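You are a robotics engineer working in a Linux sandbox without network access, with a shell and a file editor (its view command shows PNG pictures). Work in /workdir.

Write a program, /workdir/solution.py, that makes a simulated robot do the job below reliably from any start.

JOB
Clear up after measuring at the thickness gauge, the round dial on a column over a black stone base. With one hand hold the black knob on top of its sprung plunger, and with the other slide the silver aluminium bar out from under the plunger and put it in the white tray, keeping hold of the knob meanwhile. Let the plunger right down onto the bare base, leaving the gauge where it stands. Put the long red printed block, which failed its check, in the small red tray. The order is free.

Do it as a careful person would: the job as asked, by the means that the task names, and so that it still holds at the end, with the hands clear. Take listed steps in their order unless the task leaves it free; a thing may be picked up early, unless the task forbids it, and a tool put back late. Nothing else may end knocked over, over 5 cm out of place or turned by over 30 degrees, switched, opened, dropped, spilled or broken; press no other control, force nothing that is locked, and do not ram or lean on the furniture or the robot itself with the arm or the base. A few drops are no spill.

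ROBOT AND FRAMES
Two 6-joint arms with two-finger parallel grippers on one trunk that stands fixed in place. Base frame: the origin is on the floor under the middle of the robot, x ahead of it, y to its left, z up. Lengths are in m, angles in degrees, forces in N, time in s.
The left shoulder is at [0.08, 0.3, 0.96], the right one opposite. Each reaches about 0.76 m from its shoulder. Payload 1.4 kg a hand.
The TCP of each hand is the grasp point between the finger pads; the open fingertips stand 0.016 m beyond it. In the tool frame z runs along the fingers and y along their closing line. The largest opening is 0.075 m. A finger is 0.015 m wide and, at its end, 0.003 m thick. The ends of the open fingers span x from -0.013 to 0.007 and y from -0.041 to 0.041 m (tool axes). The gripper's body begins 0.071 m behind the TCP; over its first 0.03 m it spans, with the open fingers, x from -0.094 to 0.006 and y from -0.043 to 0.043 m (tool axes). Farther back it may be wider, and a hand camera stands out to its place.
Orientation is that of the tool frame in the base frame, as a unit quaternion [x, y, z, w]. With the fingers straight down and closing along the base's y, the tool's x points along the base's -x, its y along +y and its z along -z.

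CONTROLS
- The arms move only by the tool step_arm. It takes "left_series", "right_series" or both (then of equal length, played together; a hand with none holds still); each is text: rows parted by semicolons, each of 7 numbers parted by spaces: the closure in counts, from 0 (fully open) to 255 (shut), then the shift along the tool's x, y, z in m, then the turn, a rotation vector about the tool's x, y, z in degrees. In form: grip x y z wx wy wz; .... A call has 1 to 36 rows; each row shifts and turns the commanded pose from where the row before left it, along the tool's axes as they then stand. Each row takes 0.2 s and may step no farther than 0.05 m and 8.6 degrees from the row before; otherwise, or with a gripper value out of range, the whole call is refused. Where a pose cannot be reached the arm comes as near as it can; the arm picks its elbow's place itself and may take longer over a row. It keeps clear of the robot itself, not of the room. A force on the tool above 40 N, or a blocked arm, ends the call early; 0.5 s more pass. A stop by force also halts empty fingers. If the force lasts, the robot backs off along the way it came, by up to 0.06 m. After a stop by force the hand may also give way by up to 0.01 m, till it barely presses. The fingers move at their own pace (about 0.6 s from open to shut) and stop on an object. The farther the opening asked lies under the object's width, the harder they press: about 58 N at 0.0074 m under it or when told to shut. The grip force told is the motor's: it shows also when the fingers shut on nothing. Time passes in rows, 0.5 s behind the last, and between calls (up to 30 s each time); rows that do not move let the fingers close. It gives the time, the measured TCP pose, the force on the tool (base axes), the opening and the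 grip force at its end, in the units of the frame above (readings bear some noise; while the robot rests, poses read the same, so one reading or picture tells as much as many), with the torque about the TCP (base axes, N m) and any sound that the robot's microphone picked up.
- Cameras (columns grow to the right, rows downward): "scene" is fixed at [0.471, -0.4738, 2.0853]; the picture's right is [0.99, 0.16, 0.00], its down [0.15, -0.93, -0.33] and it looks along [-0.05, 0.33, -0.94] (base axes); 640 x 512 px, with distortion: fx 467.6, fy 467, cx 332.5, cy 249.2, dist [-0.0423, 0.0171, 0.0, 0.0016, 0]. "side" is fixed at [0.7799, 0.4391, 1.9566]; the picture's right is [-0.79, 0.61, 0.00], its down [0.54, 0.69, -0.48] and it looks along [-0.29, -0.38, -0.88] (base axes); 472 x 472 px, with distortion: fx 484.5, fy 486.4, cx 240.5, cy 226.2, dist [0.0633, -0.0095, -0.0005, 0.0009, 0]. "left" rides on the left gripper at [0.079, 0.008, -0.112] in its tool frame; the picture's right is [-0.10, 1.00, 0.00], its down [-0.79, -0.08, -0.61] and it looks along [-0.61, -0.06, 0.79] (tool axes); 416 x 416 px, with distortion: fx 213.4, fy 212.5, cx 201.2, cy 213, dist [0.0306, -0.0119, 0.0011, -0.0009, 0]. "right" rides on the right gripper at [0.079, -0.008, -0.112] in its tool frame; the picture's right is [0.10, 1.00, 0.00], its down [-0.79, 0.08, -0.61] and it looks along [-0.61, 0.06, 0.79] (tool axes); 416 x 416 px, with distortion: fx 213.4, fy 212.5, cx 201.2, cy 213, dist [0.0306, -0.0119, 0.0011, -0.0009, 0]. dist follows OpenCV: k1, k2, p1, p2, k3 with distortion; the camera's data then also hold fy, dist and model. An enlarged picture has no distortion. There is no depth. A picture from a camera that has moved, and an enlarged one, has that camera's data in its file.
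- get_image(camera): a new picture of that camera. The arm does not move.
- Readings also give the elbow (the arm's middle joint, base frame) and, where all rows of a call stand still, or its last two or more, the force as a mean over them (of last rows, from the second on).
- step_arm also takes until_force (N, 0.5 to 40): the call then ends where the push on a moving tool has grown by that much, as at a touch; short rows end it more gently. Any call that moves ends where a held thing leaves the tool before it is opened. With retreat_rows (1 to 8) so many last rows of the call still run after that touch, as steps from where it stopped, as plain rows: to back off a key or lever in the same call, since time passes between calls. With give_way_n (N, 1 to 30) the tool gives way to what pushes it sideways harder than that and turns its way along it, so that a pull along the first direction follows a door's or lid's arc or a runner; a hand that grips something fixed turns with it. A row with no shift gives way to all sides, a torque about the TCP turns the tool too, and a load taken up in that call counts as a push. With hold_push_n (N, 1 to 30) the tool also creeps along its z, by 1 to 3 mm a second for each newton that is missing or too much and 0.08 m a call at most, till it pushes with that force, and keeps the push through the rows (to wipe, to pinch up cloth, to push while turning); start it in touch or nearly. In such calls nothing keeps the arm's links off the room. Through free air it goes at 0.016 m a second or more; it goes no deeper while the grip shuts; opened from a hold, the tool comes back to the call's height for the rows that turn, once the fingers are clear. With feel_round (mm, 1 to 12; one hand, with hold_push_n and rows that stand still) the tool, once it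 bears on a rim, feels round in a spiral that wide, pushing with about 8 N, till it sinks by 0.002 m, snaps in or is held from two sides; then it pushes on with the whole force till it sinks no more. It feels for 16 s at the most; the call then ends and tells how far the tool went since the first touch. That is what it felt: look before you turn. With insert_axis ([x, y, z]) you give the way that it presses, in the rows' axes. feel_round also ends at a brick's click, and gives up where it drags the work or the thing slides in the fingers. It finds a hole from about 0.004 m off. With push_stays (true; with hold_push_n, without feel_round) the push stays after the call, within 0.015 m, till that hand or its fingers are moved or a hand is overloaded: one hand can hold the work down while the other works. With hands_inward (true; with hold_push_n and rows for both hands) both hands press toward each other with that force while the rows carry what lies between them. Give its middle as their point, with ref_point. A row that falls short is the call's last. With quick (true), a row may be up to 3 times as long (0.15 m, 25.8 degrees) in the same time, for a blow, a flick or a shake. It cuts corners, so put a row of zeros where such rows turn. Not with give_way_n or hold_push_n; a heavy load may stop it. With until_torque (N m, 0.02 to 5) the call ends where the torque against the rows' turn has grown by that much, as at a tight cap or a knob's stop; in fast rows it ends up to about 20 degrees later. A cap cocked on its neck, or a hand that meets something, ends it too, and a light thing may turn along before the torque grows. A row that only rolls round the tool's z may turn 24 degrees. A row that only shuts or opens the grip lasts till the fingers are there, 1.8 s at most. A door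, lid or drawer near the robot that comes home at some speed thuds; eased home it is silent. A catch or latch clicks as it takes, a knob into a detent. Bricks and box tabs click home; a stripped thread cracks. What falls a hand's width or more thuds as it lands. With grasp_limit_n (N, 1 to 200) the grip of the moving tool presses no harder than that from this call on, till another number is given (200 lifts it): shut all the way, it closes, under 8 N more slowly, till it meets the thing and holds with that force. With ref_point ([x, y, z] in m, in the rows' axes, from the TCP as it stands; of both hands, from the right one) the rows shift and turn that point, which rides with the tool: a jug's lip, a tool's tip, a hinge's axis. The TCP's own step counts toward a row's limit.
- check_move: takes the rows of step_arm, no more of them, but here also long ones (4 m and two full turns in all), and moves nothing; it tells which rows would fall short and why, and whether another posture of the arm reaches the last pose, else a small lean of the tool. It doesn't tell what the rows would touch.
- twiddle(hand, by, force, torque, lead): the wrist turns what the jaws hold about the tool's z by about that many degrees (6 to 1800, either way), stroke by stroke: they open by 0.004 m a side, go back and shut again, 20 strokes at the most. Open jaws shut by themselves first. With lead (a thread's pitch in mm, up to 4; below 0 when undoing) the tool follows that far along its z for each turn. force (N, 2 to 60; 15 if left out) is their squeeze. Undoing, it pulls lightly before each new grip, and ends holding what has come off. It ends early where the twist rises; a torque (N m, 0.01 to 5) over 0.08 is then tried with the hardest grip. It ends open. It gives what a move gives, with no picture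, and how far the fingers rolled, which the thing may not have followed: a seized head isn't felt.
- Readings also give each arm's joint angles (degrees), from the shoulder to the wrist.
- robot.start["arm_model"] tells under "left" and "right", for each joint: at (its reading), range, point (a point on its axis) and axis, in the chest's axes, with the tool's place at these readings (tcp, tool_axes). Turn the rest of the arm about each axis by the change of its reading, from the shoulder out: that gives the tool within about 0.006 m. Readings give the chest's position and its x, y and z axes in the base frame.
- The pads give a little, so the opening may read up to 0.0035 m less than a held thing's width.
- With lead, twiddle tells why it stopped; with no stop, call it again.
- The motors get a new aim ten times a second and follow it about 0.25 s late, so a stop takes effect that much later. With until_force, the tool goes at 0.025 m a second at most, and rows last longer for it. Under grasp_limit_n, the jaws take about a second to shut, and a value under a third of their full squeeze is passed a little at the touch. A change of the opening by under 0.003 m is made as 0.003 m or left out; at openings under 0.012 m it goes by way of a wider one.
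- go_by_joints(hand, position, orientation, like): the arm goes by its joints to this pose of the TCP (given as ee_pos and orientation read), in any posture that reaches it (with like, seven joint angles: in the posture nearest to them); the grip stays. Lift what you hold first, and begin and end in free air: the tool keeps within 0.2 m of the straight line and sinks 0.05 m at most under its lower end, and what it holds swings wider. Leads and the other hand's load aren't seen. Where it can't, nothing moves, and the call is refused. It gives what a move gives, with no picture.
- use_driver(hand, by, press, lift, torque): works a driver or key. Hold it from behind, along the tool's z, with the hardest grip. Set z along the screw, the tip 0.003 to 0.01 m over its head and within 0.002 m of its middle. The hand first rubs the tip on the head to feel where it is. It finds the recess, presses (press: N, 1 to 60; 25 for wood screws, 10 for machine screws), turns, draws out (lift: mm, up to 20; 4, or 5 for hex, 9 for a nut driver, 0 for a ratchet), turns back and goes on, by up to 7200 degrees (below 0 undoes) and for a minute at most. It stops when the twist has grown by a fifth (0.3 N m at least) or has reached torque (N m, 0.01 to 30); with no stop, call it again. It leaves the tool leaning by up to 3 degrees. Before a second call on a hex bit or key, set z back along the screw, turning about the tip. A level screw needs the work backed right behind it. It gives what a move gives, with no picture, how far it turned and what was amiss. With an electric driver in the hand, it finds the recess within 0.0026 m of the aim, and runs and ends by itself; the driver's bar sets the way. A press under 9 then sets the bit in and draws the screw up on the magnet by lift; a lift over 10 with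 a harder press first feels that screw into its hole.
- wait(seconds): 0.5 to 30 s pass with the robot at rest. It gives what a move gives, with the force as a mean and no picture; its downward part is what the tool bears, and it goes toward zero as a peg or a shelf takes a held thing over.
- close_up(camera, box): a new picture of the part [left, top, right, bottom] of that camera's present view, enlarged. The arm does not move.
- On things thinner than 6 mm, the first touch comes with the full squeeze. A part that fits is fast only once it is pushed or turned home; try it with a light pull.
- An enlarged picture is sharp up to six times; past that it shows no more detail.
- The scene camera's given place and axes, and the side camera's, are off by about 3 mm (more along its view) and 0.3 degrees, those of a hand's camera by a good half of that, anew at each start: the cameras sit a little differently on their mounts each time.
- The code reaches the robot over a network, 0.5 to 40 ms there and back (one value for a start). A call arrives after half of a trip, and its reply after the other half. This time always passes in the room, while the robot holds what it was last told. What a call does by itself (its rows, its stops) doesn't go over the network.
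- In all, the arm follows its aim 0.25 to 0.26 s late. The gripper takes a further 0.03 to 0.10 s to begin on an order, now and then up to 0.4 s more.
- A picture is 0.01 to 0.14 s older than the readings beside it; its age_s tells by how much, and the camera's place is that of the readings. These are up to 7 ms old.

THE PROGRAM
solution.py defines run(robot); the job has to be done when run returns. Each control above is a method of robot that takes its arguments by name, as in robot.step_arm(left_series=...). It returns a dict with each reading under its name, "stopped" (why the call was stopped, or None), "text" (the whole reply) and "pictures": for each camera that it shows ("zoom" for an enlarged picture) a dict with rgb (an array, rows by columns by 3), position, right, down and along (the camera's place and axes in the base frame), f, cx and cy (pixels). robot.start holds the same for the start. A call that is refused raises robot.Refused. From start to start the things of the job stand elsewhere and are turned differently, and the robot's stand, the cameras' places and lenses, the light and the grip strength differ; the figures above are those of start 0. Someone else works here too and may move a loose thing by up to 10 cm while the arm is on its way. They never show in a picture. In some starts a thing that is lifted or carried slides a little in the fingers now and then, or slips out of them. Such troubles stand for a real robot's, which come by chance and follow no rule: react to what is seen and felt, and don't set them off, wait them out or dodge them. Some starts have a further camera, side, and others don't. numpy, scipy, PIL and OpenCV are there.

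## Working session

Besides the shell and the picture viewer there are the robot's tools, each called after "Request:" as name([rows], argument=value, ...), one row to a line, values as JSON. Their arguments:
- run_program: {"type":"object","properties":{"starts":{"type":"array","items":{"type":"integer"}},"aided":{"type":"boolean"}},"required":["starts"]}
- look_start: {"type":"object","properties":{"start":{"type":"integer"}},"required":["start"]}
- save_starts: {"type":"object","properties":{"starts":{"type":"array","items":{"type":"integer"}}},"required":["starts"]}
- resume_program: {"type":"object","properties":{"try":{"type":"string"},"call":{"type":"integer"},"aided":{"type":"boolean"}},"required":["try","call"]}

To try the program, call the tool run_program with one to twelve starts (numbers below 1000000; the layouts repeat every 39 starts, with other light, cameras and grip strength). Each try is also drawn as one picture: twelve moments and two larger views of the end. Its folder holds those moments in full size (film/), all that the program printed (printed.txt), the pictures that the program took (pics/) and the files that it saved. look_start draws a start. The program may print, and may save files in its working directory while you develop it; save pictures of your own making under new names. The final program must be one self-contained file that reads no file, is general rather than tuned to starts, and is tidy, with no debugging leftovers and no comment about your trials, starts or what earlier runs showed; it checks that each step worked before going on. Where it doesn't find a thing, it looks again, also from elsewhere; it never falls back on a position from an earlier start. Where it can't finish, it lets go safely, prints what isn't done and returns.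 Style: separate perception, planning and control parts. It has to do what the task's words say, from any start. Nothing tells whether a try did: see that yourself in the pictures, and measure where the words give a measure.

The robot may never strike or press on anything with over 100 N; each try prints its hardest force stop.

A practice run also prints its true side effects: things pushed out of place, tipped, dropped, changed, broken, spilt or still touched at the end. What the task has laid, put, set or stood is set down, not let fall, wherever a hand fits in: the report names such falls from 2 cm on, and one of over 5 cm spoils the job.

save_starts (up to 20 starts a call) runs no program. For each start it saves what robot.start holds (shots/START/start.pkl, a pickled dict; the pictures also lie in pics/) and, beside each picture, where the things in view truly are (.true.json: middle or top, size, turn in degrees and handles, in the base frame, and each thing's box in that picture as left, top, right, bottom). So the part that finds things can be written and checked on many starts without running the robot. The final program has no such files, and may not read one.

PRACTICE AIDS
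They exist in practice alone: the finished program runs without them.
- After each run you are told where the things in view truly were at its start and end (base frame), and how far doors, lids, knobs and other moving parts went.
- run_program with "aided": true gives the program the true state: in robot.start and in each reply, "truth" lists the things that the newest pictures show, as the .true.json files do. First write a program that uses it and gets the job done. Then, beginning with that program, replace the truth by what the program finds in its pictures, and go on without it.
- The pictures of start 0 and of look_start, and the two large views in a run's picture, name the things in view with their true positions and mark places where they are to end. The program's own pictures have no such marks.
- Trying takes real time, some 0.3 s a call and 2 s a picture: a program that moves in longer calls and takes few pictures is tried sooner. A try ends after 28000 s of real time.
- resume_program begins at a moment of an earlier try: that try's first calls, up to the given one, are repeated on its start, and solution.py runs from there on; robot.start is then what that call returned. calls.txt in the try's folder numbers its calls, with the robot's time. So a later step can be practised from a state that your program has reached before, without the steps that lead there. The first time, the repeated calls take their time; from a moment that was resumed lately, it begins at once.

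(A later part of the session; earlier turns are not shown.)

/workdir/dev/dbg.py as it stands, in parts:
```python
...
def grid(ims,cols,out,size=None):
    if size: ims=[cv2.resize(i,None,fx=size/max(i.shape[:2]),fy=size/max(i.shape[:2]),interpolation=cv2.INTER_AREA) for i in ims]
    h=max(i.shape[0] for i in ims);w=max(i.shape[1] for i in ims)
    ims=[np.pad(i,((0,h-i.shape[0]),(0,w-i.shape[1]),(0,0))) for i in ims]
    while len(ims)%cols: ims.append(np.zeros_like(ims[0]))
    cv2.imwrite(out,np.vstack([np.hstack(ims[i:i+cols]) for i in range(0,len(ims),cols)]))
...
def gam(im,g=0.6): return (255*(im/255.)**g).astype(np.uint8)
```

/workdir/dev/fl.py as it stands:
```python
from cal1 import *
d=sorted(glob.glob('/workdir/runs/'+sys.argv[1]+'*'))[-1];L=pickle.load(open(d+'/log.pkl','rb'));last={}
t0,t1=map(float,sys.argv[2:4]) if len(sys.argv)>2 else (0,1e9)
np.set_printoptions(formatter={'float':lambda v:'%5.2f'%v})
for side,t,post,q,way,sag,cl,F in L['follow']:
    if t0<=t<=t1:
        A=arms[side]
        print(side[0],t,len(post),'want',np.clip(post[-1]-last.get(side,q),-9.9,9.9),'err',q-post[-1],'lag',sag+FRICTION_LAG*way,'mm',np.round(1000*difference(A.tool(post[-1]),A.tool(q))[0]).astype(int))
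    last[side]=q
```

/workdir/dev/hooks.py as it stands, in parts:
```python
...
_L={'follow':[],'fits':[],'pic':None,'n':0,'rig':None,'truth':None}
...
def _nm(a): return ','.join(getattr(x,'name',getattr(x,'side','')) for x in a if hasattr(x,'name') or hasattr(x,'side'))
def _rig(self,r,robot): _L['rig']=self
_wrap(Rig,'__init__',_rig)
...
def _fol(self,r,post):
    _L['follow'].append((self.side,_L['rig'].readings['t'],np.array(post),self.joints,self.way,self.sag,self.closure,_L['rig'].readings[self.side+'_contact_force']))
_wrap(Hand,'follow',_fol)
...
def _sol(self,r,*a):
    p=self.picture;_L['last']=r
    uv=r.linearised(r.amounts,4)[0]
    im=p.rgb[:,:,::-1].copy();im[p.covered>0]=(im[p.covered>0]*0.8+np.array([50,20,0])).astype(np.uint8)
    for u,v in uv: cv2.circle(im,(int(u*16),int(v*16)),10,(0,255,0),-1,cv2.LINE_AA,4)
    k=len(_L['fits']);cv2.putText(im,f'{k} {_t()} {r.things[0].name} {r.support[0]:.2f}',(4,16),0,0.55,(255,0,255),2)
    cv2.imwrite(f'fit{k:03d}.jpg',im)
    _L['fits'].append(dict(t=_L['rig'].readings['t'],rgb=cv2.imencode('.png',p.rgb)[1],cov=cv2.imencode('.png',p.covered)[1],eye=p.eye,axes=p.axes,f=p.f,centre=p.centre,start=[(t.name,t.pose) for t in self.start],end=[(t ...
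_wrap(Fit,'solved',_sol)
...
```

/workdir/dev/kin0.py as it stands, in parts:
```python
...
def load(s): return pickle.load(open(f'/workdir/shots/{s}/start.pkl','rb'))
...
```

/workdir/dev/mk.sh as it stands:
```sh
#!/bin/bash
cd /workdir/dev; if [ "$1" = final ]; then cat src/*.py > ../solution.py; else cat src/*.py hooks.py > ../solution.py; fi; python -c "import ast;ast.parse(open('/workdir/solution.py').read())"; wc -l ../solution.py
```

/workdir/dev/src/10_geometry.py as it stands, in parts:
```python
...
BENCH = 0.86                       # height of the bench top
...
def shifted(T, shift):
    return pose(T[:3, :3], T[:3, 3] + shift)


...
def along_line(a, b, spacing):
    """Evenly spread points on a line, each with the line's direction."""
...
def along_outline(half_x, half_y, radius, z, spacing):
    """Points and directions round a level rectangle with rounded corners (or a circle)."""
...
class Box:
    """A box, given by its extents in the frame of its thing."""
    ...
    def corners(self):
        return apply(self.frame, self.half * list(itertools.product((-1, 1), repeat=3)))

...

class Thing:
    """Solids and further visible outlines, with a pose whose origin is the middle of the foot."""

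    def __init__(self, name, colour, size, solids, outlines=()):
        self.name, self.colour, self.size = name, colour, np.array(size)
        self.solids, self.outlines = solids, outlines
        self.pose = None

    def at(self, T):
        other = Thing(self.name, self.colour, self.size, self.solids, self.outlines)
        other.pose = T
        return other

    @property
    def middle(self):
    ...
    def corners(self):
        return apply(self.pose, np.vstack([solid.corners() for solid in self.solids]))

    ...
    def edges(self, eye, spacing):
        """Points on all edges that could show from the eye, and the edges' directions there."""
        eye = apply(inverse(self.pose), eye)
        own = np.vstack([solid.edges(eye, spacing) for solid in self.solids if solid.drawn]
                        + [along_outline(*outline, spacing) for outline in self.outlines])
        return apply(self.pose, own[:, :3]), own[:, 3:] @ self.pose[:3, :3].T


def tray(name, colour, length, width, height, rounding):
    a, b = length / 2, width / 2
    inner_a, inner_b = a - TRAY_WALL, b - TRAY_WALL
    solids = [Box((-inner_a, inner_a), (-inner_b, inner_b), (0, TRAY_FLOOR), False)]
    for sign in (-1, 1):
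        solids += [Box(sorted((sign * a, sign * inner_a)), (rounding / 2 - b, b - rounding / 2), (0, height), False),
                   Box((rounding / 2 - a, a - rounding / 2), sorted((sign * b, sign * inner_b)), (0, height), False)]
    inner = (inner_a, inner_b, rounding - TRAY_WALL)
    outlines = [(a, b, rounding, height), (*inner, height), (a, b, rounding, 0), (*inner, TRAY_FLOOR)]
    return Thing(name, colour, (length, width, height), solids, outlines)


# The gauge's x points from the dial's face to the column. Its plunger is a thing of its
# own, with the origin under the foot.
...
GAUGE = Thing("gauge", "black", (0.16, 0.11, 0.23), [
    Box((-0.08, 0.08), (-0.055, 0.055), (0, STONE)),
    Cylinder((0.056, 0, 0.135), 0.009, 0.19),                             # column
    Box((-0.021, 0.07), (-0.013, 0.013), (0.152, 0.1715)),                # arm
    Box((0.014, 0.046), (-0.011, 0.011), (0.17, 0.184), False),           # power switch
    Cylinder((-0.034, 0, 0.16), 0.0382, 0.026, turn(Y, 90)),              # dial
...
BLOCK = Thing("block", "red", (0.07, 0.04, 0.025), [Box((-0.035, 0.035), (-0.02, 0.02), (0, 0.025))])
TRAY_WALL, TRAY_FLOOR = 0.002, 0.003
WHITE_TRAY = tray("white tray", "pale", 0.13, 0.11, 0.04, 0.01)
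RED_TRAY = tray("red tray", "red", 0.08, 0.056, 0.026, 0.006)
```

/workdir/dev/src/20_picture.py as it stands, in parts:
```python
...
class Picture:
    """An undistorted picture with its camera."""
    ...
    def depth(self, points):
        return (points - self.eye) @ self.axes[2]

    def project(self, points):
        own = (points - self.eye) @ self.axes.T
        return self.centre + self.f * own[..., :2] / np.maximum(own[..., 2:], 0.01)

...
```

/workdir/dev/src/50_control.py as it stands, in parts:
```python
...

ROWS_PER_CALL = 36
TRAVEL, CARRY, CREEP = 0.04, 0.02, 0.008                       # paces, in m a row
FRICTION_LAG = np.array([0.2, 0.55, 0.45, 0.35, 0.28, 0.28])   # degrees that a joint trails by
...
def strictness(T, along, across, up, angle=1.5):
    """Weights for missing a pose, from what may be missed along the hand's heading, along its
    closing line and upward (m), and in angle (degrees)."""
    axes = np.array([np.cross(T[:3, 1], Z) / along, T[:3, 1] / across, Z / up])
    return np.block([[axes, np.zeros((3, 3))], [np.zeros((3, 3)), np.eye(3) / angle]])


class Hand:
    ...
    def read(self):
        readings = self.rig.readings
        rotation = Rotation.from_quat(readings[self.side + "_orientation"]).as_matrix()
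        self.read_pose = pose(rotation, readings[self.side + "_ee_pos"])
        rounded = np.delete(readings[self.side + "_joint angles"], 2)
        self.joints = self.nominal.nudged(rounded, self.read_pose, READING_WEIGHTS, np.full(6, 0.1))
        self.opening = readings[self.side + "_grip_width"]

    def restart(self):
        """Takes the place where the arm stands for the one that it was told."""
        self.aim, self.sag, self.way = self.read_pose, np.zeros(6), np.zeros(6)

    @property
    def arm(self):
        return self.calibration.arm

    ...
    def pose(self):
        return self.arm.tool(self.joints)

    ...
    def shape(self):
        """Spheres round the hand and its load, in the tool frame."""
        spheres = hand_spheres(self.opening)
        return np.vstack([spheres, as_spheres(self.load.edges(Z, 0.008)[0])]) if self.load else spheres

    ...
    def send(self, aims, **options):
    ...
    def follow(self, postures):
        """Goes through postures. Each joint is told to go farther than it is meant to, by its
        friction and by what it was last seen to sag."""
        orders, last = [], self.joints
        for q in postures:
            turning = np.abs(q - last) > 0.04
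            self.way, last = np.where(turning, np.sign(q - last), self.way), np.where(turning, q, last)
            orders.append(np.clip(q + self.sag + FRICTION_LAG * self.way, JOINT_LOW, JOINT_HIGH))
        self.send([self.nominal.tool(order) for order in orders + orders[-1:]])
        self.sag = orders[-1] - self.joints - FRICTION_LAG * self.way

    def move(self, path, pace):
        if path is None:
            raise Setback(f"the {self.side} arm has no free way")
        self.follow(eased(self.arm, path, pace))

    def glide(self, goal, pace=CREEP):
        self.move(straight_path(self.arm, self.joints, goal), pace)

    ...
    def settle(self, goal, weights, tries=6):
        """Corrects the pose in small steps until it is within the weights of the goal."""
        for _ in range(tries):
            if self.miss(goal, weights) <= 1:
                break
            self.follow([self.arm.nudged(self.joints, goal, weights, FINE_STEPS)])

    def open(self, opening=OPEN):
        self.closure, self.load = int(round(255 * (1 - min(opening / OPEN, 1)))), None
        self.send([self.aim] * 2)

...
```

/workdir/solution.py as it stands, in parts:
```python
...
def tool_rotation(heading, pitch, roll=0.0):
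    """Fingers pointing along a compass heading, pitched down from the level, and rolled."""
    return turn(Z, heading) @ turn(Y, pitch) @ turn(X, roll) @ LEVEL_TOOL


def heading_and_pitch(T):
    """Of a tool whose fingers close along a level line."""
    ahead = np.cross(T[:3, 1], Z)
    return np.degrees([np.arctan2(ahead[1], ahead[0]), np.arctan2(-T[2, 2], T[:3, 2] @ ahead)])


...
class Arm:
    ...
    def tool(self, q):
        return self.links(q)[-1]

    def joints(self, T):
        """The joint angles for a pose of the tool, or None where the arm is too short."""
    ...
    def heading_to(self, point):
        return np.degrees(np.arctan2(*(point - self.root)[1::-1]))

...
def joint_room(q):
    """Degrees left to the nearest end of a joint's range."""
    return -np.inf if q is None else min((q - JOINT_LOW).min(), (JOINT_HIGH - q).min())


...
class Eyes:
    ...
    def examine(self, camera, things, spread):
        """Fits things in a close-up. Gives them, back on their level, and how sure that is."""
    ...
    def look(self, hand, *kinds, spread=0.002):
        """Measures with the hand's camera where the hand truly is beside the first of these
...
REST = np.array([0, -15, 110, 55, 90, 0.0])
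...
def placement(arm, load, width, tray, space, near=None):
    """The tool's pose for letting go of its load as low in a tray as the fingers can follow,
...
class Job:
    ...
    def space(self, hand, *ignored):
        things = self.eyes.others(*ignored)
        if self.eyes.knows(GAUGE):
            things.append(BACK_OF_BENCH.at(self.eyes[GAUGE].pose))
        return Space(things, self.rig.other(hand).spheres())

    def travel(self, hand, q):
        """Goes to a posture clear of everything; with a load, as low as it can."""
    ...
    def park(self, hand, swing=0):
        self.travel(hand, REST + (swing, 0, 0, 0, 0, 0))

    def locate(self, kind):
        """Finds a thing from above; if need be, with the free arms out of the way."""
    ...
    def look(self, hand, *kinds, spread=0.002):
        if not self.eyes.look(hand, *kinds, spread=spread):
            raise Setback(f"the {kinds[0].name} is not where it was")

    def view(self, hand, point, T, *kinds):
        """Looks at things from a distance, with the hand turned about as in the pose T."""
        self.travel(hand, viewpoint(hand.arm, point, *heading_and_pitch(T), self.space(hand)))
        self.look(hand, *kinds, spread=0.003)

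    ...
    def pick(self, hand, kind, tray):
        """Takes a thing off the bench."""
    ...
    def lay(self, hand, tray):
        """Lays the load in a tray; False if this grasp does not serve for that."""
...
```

```bash
cd /workdir; ls runs; cat runs/007_start8/printed.txt; ls runs/007_start8 runs/007_start8/film; cat dev/cal1.py; cat dev/cal2.py | head -80
```

```text
003_start4
004_start1
005_start0
005_start2
005_start36
005_start5
006_start8
007_start8
   4.2 locate gauge
   4.2   examine#0 scene gauge 0.71 [0.534 0.029 0.975] -0 [0.71 0.69 0.69]
   4.2 locate red tray
   4.2   examine#1 scene red tray 0.54 [ 0.59  -0.377  0.873] -69 [0.54]
   4.2   examine#2 scene red tray 0.25 [ 0.538 -0.163  0.873] 16 [0.25]
   4.2   examine#3 scene red tray 0.56 [ 0.591 -0.379  0.873] -69 [0.56]
   4.2 locate white tray
   4.2   examine#4 scene white tray 0.75 [0.591 0.228 0.88 ] 29 [0.75]
   4.2 locate block
   4.2   examine#5 scene block 0.65 [ 0.534 -0.164  0.872] 16 [0.65]
   4.2 put right,block,red tray
   4.2 locate red tray
   4.2   examine#6 scene red tray 0.54 [ 0.59  -0.377  0.873] -69 [0.54]
   4.2   examine#7 scene red tray 0.54 [ 0.59  -0.377  0.873] -69 [0.54]
   4.2   examine#8 scene red tray 0.52 [ 0.59  -0.377  0.873] -69 [0.52]
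   4.2   examine#9 scene red tray 0.53 [ 0.591 -0.377  0.873] -69 [0.53]
   4.2   examine#10 scene red tray 0.26 [ 0.574 -0.373  0.873] 21 [0.26]
   4.2   examine#11 scene red tray 0.10 [0.95  0.191 0.873] 89 [0.31]
   4.2   examine#12 scene red tray 0.07 [ 0.619 -0.398  0.873] -10 [0.07]
   4.2 locate block
   4.2   examine#13 scene block 0.66 [ 0.534 -0.164  0.872] 16 [0.66]
   4.2 pick right,block,red tray
   4.2 view right,block
  19.3   mount right 0.81 [-0.6  0.5  0.7]
  19.3   look#15 r block True [0.86] [213] corr [-0.2 -3.2  3.9] [ 1.1  0.7 -1.7] own [-0.   0.   0.5]
  22.7 align right,block
  24.5    settle r 2 [ 1.1 -0.3  2.2] -> [1.1 0.2 1.8] 0.8
  24.5   look#16 r block True [0.85] [304] corr [-0.4  1.1 -1.7] [ 0.   0.2 -0. ] own [-0.  -0.1  0. ]
  25.7    settle r 1 [ 1.5 -0.9  3.5] -> [-1.6  0.8  1.1] 0.8
  25.7   look#17 r block True [0.84] [336] corr [-0.6  1.8 -0.2] [ 0.1 -0.   0.2] own [ 0.2 -0.6 -0.2]
  27.6    settle r 0 [1.9 0.1 0. ] -> [1.9 0.1 0. ] 0.6
  27.6 take right,block
  29.5    grip r (40,) 39.1 38.1
  31.4 lay right,red tray
  38.0   look#18 r red tray True [0.61 0.87] [313 107] corr [3.7 7.3 3.8] [ 0.3 -1.9  0.3] own [ 0.2  0.5  0.   0.  -0.   0.3  0.1 -0.5  0.2]
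  38.0 align right,red tray
  41.2    settle r 1 [-1.3 -0.1  4. ] -> [ 0.7  0.8 -1.8] 0.9
  41.2   look#19 r red tray True [0.64 0.87] [306 125] corr [ 0.3  0.3 -2.2] [0.  0.4 0.2] own [ 0.   0.   0.  -0.   0.  -0.1 -0.1 -0.  -0.1]
  45.4    settle r 2 [-4.1  3.9 -9.9] -> [-3.6  1.  -7.8] 3.9
  45.4 SETBACK the block did not go down into the red tray
Traceback (most recent call last):
  File "solution.py", line 1638, in run
    try: _run(robot)
         ~~~~^^^^^^^
  File "solution.py", line 1580, in run
    Job(robot).run()
    ~~~~~~~~~~~~~~^^
  File "solution.py", line 1550, in run
    self.put(self.right, BLOCK, RED_TRAY)
    ~~~~~~~~^^^^^^^^^^^^^^^^^^^^^^^^^^^^^
  File "solution.py", line 1591, in new
    r=old(self,*a,**k)
  File "solution.py", line 1503, in put
    if self.lay(hand, tray):
       ~~~~~~~~^^^^^^^^^^^^
  File "solution.py", line 1591, in new
    r=old(self,*a,**k)
  File "solution.py", line 1483, in lay
    raise Setback(f"the {kind.name} did not go down into the {tray.name}")
<run_path>.Setback: the block did not go down into the red tray
real 149 s, cpu 16
runs/007_start8:
calls.txt
film
film.png
fit000.jpg
fit001.jpg
fit002.jpg
fit003.jpg
fit004.jpg
fit005.jpg
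fit006.jpg
fit007.jpg
fit008.jpg
fit009.jpg
fit010.jpg
fit011.jpg
fit012.jpg
fit013.jpg
fit014.jpg
fit015.jpg
fit016.jpg
fit017.jpg
fit018.jpg
fit019.jpg
log.pkl
pics
printed.txt
solution.py

runs/007_start8/film:
00_0s.png
01_6s.png
02_6s.png
03_12s.png
04_19s.png
05_25s.png
06_25s.png
07_31s.png
08_38s.png
09_44s.png
10_44s.png
11_45s.png
from dbg import *
arms={h:Arm(h) for h in('left','right')}
rp=lambda r,h:pose(Rotation.from_quat(r[h+'_orientation']).as_matrix(),r[h+'_ee_pos'])
def cover(pic,r,cam):
    for h,A in arms.items():
        T=rp(r,h);w=r[h+'_grip_width']
        for sd in(-1,1):
            pic.fill(pic.covered,apply(T,finger_points(FINGER,w,sd)))
        S=np.vstack([np.hstack([apply(T,PALM[:,:3]),PALM[:,3:]])]+([np.hstack([apply(T,CAMERA_STALK[:,:3]),CAMERA_STALK[:,3:]]),A.link_spheres(A.joints(T))] if cam!=h else []))
        for s in S:
            d=pic.depth(s[:3])
            if d>0.03: cv2.circle(pic.covered,tuple(int(v) for v in pic.project(s[:3])),int((s[3]+(0.002 if cam==h else 0.008))*pic.f/d),1,-1)
    pic.covered=cv2.dilate(pic.covered,np.ones((7,7),np.uint8))
if __name__=='__main__':
  out=[];ims=[]
  for s in(0,2,5,36):
    TT,log=pickle.load(open(f'../runs/005_start{s}/e2.pkl','rb'));o=true_things(TT);last=None
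    for e in log:
        tag,cam=e['tag'],e['cam']
        if tag=='full': continue
        p=Picture(e['pic']);cover(p,e['r'],cam)
        names=['gauge','plunger','bar'] if tag.rstrip('2') in('gauge','knob','bar') else [tag.rstrip('2')]
        th=[o[n] for n in names];m=range(len(th));bl=[v for k,v in o.items() if k not in names]
        if cam in arms:
            T=rp(e['r'],cam);fr=floating(m,T[:3,3],0.006,3)
        else: fr=floating(m,th[0].middle,0.008,0.5)
        F=Fit(p,th,[fr],bl).solved()
        M=F.things[0].pose@inverse(th[0].pose)
        out.append((s,tag,cam,names,e,F.things,F.score))
        if cam in arms:
            Tt=inverse(M)@T;sh,sp=difference(T,Tt);q=arms[cam].joints(T);qt=arms[cam].joints(Tt)
            print(s,tag,cam,f'{F.score:.2f}',F.seen.sum(),np.round(sh*1000,1),np.round(sp@T[:3,:3],1),'q',np.round(q),'dq',None if qt is None else np.round(qt-q,1))
            if s in(0,36) and not tag.endswith('2'): ims.append(draw(p,F.things,bl,1))
  pickle.dump([(s,tag,cam,names,e,[t.pose for t in th],sc) for s,tag,cam,names,e,th,sc in out],open('/tmp/cal.pkl','wb'))
  grid(ims[:12],4,'../view/a.png')
from cal1 import *
D=pickle.load(open('/tmp/cal.pkl','rb'))
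def gauge(p):
    G=Thing('gauge',(0.16,0.11,0.23),[Box((-p['bx'],p['bx']),(-p['by'],p['by']),(0,0.04)),Cylinder((p['cx'],0,(0.04+p['ct'])/2),p['cr'],p['ct']-0.04),
      Box((p['d1'],p['a1']),(-p['ay'],p['ay']),(p['az0'],p['az1'])),Box((0.014,0.046),(-0.011,0.011),(0.17,0.183),False),Cylinder(((p['d0']+p['d1'])/2,0,p['dz']),p['dr'],p['d1']-p['d0'],turn(Y,90))])
    P=Thing('plunger',(0.022,0.022,0.214),[Cylinder((p['px'],0,p['fh']/2),p['fr'],p['fh']),Cylinder((p['px'],0,0.1),p['rr'],0.192),Cylinder((p['px'],0,(p['k0']+p['k1'])/2),p['kr'],p['k1']-p['k0'])])
    return [G,P,BAR]
def disp(p):
    G=Thing('gauge',GAUGE.size,GAUGE.solids[:5]+[Box((p['x0'],-0.047),(-p['y'],p['y']),(p['z0'],p['z1']))]+GAUGE.solids[6:]);return [G,PLUNGER,BAR]
P0={'gauge':(disp,dict(y=0.025,z0=0.157,z1=0.179,x0=-0.048)),'old':(gauge,dict(dr=0.038,dz=0.16,d0=-0.048,d1=-0.021,az0=0.15,az1=0.17,ay=0.013,a1=0.069,cx=0.055,cr=0.009,ct=0.23,k0=0.1955,k1=0.214,kr=0.011,px=0,rr=0.002,fr=0.005,fh=0.003,bx=0.08,by=0.055)),
 'white tray':(lambda p:[tray('w',p['l'],p['w'],p['h'],p['wall'],p['floor'],p['r'])],dict(wall=0.002,floor=0.002,r=0.01,h=0.04,l=0.13,w=0.11)),
 'red tray':(lambda p:[tray('r',p['l'],p['w'],p['h'],p['wall'],p['floor'],p['r'])],dict(wall=0.002,floor=0.002,r=0.005,h=0.026,l=0.08,w=0.056)),
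 'block':(lambda p:[cuboid('b',p['l'],p['w'],p['h'])],dict(l=0.07,w=0.04,h=0.025))}
for name in sys.argv[1:]:
    mk,p=P0[name];items=[]
    for s,tag,cam,names,e,poses,sc in D:
        if names[0]!=name or (cam in arms and not tag.endswith('2')): continue
        pic=Picture(e['pic']);cover(pic,e['r'],cam);items.append([pic,poses,cam,rp(e['r'],cam)[:3,3] if cam in arms else None])
    items=items[:26]
    def ev(p,upd=False):
        sh=mk(p);tot=0
        for it in items:
            th=[a.at(T) for a,T in zip(sh,it[1])];m=range(len(th))
            F=Fit(it[0],th,[floating(m,it[3],0.006,3) if it[2] in arms else floating(m,th[0].middle,0.003,0.3)])
            F=F.refined(F.amounts,(2,1.3,1.0) if upd else (1.0,));tot+=F.score
            if upd: it[1]=[t.pose for t in F.things]
        return tot/len(items)
    for step in(0.001,0.0005,0.00025):
        ev(p,True);best=ev(p)
        for k in p:
            for sg in(1,-1):
                imp=False
                for _ in range(4):
                    q=dict(p);q[k]+=sg*step
                    if k in('wall','floor','rr','fh') and q[k]<0.0005: break
                    v=ev(q)
                    if v>best: best,p,imp=v,q,True
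                    else: break
                if imp: break
        print(name,len(items),round(best,4),{k:round(v*1000,2) for k,v in p.items()},flush=True)
```

View /workdir/start0/pics/000_scene.png

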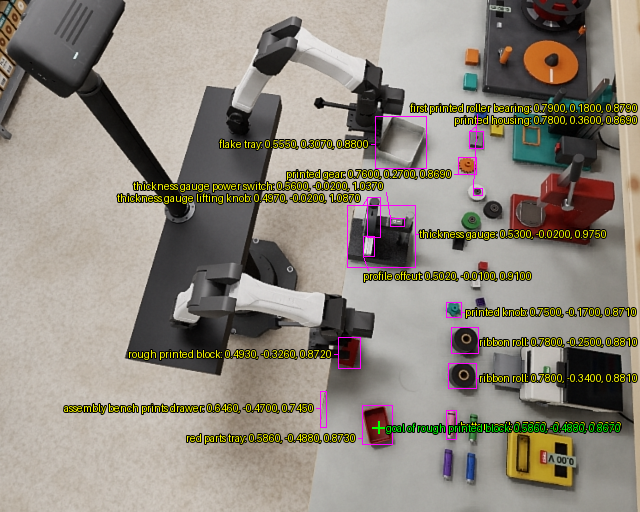

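```bash
cd /workdir/dev; export OMP_NUM_THREADS=1 OPENBLAS_NUM_THREADS=1; cat > v1.py <<'EOF'
from cal1 import *
D=pickle.load(open('/tmp/cal.pkl','rb')) if os.path.exists('/tmp/cal.pkl') else None
print(None if D is None else [(s,tag,cam) for s,tag,cam,*_ in D if 'red' in tag])
ims=[]
for s,tag,cam,names,e,poses,sc in D:
    if tag.startswith('red') and cam=='right':
        p=Picture(e['pic']);t=RED_TRAY.at(poses[0])
        uv=p.project(t.corners());a=np.maximum(uv.min(0)-10,0).astype(int);b=(uv.max(0)+10).astype(int)
        im=gam(p.rgb[:,:,::-1],0.55)[a[1]:b[1],a[0]:b[0]]
        print(s,tag,im.shape,np.round(p.depth(t.middle)/p.f*1000,2),'mm/px')
        ims.append(im)
grid([cv2.resize(i,None,fx=480/max(i.shape[:2]),fy=480/max(i.shape[:2]),interpolation=cv2.INTER_CUBIC) for i in ims],3,'../view/a.png')
EOF
python v1.py
```

```text
[(0, 'red tray', 'scene'), (0, 'red tray', 'side'), (0, 'red tray', 'right'), (0, 'red tray2', 'right'), (2, 'red tray', 'scene'), (2, 'red tray', 'side'), (5, 'red tray', 'scene'), (5, 'red tray', 'side'), (5, 'red tray', 'right'), (5, 'red tray2', 'right'), (5, 'red tray', 'right'), (5, 'red tray2', 'right'), (36, 'red tray', 'scene'), (36, 'red tray', 'side')]
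0 red tray (93, 112, 3) 1.04 mm/px
0 red tray2 (144, 174, 3) 0.63 mm/px
5 red tray (99, 89, 3) 0.99 mm/px
5 red tray2 (152, 134, 3) 0.6 mm/px
5 red tray (126, 127, 3) 0.9 mm/px
5 red tray2 (194, 197, 3) 0.55 mm/px
```

View /workdir/view/a.png

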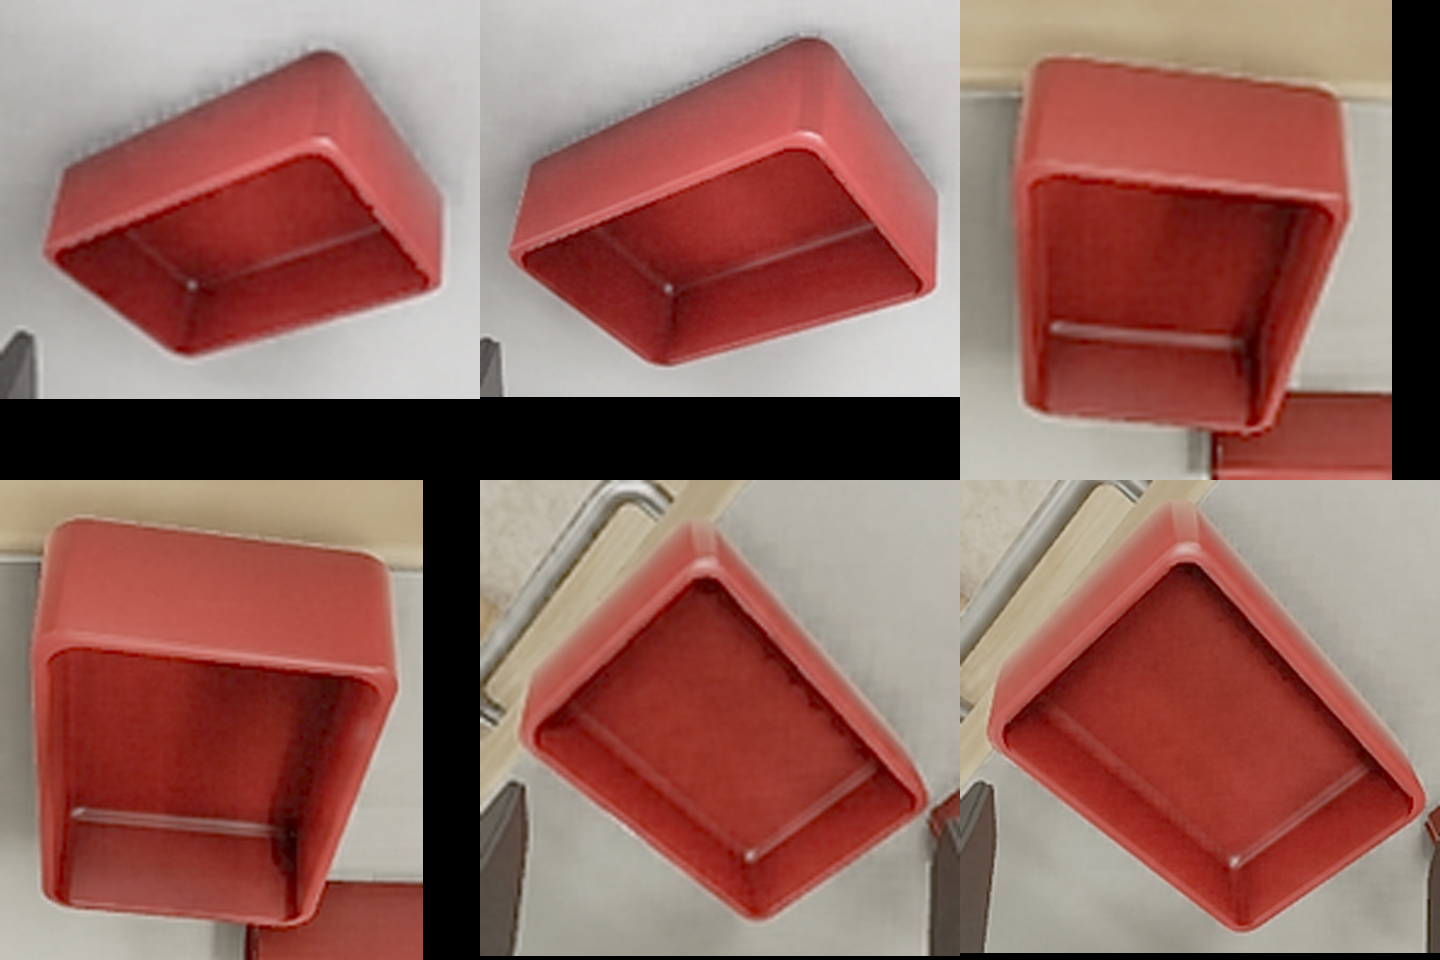

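```bash
cd /workdir/dev; python - <<'EOF'
import re
p='src/10_geometry.py';s=open(p).read()
s=s.replace('''class Thing:
    """Solids and further visible outlines, with a pose whose origin is the middle of the foot."""

    def __init__(self, name, colour, size, solids, outlines=()):
        self.name, self.colour, self.size = name, colour, np.array(size)
        self.solids, self.outlines = solids, outlines
''','''class Fillet:
    """A rounded edge that runs level round a rectangle with rounded corners."""

    def __init__(self, half_x, half_y, rounding, z, radius):
        self.outline, self.radius = (half_x - radius, half_y - radius, rounding - radius, z), radius

    def edges(self, eye, spacing):
        line = along_outline(*self.outline, spacing)
        aside = np.cross(line[:, 3:], line[:, :3] - eye)
        aside = np.pad(self.radius * aside / np.linalg.norm(aside, axis=1, keepdims=True), ((0, 0), (0, 3)))
        return np.vstack([line + aside, line - aside]) if self.radius else line


class Flanks:
    """The upright silhouettes of a wall that runs round a rectangle with rounded corners."""

    def __init__(self, half_x, half_y, rounding, low, high):
        self.ring, self.rise = along_outline(half_x, half_y, rounding, low, 0.001)[:, :3], (high - low) * Z

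    def edges(self, eye, spacing):
        rays = self.ring - eye
        bearing = np.arctan2(rays @ np.cross(Z, eye), -rays[:, :2] @ eye[:2])
        return np.vstack([along_line(at, at + self.rise, spacing)
                          for at in self.ring[[bearing.argmin(), bearing.argmax()]]])


class Thing:
    """Solids and further visible outlines, with a pose whose origin is the middle of the foot."""

    def __init__(self, name, colour, size, solids, outlines=()):
        self.name, self.colour, self.size = name, colour, np.array(size)
        self.solids, self.outlines = solids, list(outlines)
''')
s=s.replace('''        own = np.vstack([solid.edges(eye, spacing) for solid in self.solids if solid.drawn]
                        + [along_outline(*outline, spacing) for outline in self.outlines])
''','''        parts = [solid for solid in self.solids if solid.drawn] + self.outlines
        own = np.vstack([part.edges(eye, spacing) for part in parts])
''')
a=s.index('def tray(');b=s.index('# The gauge\'s x points')
s=s[:a]+'''def tray(name, colour, length, width, height, rounding, foot):
    a, b, lip = length / 2, width / 2, TRAY_WALL / 2
    inner_a, inner_b, wall = a - TRAY_WALL, b - TRAY_WALL, (foot, height - lip / 2)
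    solids = [Box((foot - a, a - foot), (foot - b, b - foot), (0, TRAY_FLOOR), False)]
    for sign in (-1, 1):
        solids += [Box(sorted((sign * a, sign * inner_a)), (rounding / 2 - b, b - rounding / 2), wall, False),
                   Box((rounding / 2 - a, a - rounding / 2), sorted((sign * b, sign * inner_b)), wall, False)]
    outlines = [Fillet(a, b, rounding, height - lip, lip), Fillet(a, b, rounding, foot, foot), Flanks(a, b, rounding, *wall),
                Fillet(inner_a, inner_b, rounding - TRAY_WALL, TRAY_FLOOR, 0)]
    return Thing(name, colour, (length, width, height), solids, outlines)


'''+s[b:]
s=s.replace('0.13, 0.11, 0.04, 0.01)','0.13, 0.11, 0.04, 0.01, 0.002)').replace('0.08, 0.056, 0.026, 0.006)','0.08, 0.056, 0.026, 0.006, 0.002)')
open(p,'w').write(s)

p='src/50_control.py';s=open(p).read()
s=s.replace('''        self.aim, self.sag, self.way = self.read_pose, np.zeros(6), np.zeros(6)
''','''        self.aim, self.order, self.sag, self.way = self.read_pose, self.joints, np.zeros(6), np.zeros(6)
''')
s=s.replace('''        self.send([self.nominal.tool(order) for order in orders + orders[-1:]])
        self.sag = orders[-1] - self.joints - FRICTION_LAG * self.way
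''','''        if len(orders) < GENTLE_ROWS:
            orders = list(np.linspace(self.order, orders[-1], GENTLE_ROWS + 1)[1:])
        self.order = orders[-1]
        self.send([self.nominal.tool(order) for order in orders + orders[-1:]])
        self.sag += (1 if len(postures) > GENTLE_ROWS else 0.7) * (self.order - self.joints - FRICTION_LAG * self.way - self.sag)
''')
s=s.replace("ROWS_PER_CALL = 36\n","ROWS_PER_CALL, GENTLE_ROWS = 36, 4\n")
open(p,'w').write(s)

p='hooks.py';s=open(p).read()
s=s.replace("def _rig(self,r,robot): _L['rig']=self","""class _Px:
    def __init__(s,r): s._r=r
    def __getattr__(s,n): return getattr(s._r,n)
    def close_up(s,**k):
        r=s._r.close_up(**k);t=r.get('truth')
        if isinstance(t,dict): t=t.get('things',t)
        _L['truth']=t;_L['cam']=k['camera'];return r
def _rig(self,r,robot): _L['rig']=self;self.robot=_Px(robot)""")
s=s.replace("support=r.support,seen=r.seen))","support=r.support,seen=r.seen,truth=_L['truth'],cam=_L['cam'],hands={n:(h.pose,h.read_pose,h.joints,h.opening) for n,h in _L['rig'].hands.items()}))")
s=s.replace("self.way,self.sag,self.closure","self.way,self.sag.copy(),self.order,self.closure")
open(p,'w').write(s)
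p='fl.py';s=open(p).read()
s=s.replace("sag,cl,F","sag,order,cl,F").replace("sag+FRICTION_LAG*way","order-q")
open(p,'w').write(s)
EOF
cat > x1.py <<'EOF'

def _exp(self):
    for hand in (self.right, self.left):
        hand.move([hand.joints, REST + (hand.joints[0], 0, 0, 0, 0, 0)], TRAVEL)
    for kind in (GAUGE, RED_TRAY, WHITE_TRAY, BLOCK):
        self.locate(kind)
    hand=self.right;E=self.eyes
    t=E[RED_TRAY];h=hand.arm.heading_to(t.middle)
    self.view(hand,t.middle,pose(tool_rotation(h,65)),RED_TRAY)
    for dh,pitch,up in((0,70,0.02),(25,50,0.02),(-25,40,0.03)):
        R=tool_rotation(h+dh,pitch);q=hand.arm.joints(pose(R,E[RED_TRAY].middle+(0.03+up)*Z))
        if joint_room(q)>2:
            self.travel(hand,q);E.look(hand,RED_TRAY)
    self.pick(hand,BLOCK,RED_TRAY)
    tray=RED_TRAY;kind=hand.load;width=hand.opening
    near,cost=placement(hand.arm,hand.load,width+0.001,E[tray],self.space(hand))
    print('place',heading_and_pitch(near),cost,'grasp',np.round(hand.load.pose[:3,0],1))
    def over(height):
        nonlocal near
        near,_=placement(hand.arm,hand.load,width+0.001,E[tray],self.space(hand),near);T=near
        return shifted(T,(BENCH+tray.size[2]+height-kind.at(T@hand.load.pose).corners()[:,2].min())*Z)
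    q=hand.arm.joints(over(0.06))
    self.travel(hand,q if joint_room(q)>2 else hand.arm.joints(over(0.035)));E.look(hand,tray)
    for up in(0.035,0.018,0.009,0.02,0.009):
        T=over(up);hand.glide(T);hand.settle(T,strictness(T,0.001,0.0015,0.003),4);E.look(hand,tray)
    self.lay(hand,tray)
    self.park(hand)
    E.examine('scene',[E[RED_TRAY]],0.003)
Job.run=_exp
EOF
./mk.sh; cat x1.py >> ../solution.py
```

```text
1677 ../solution.py
```

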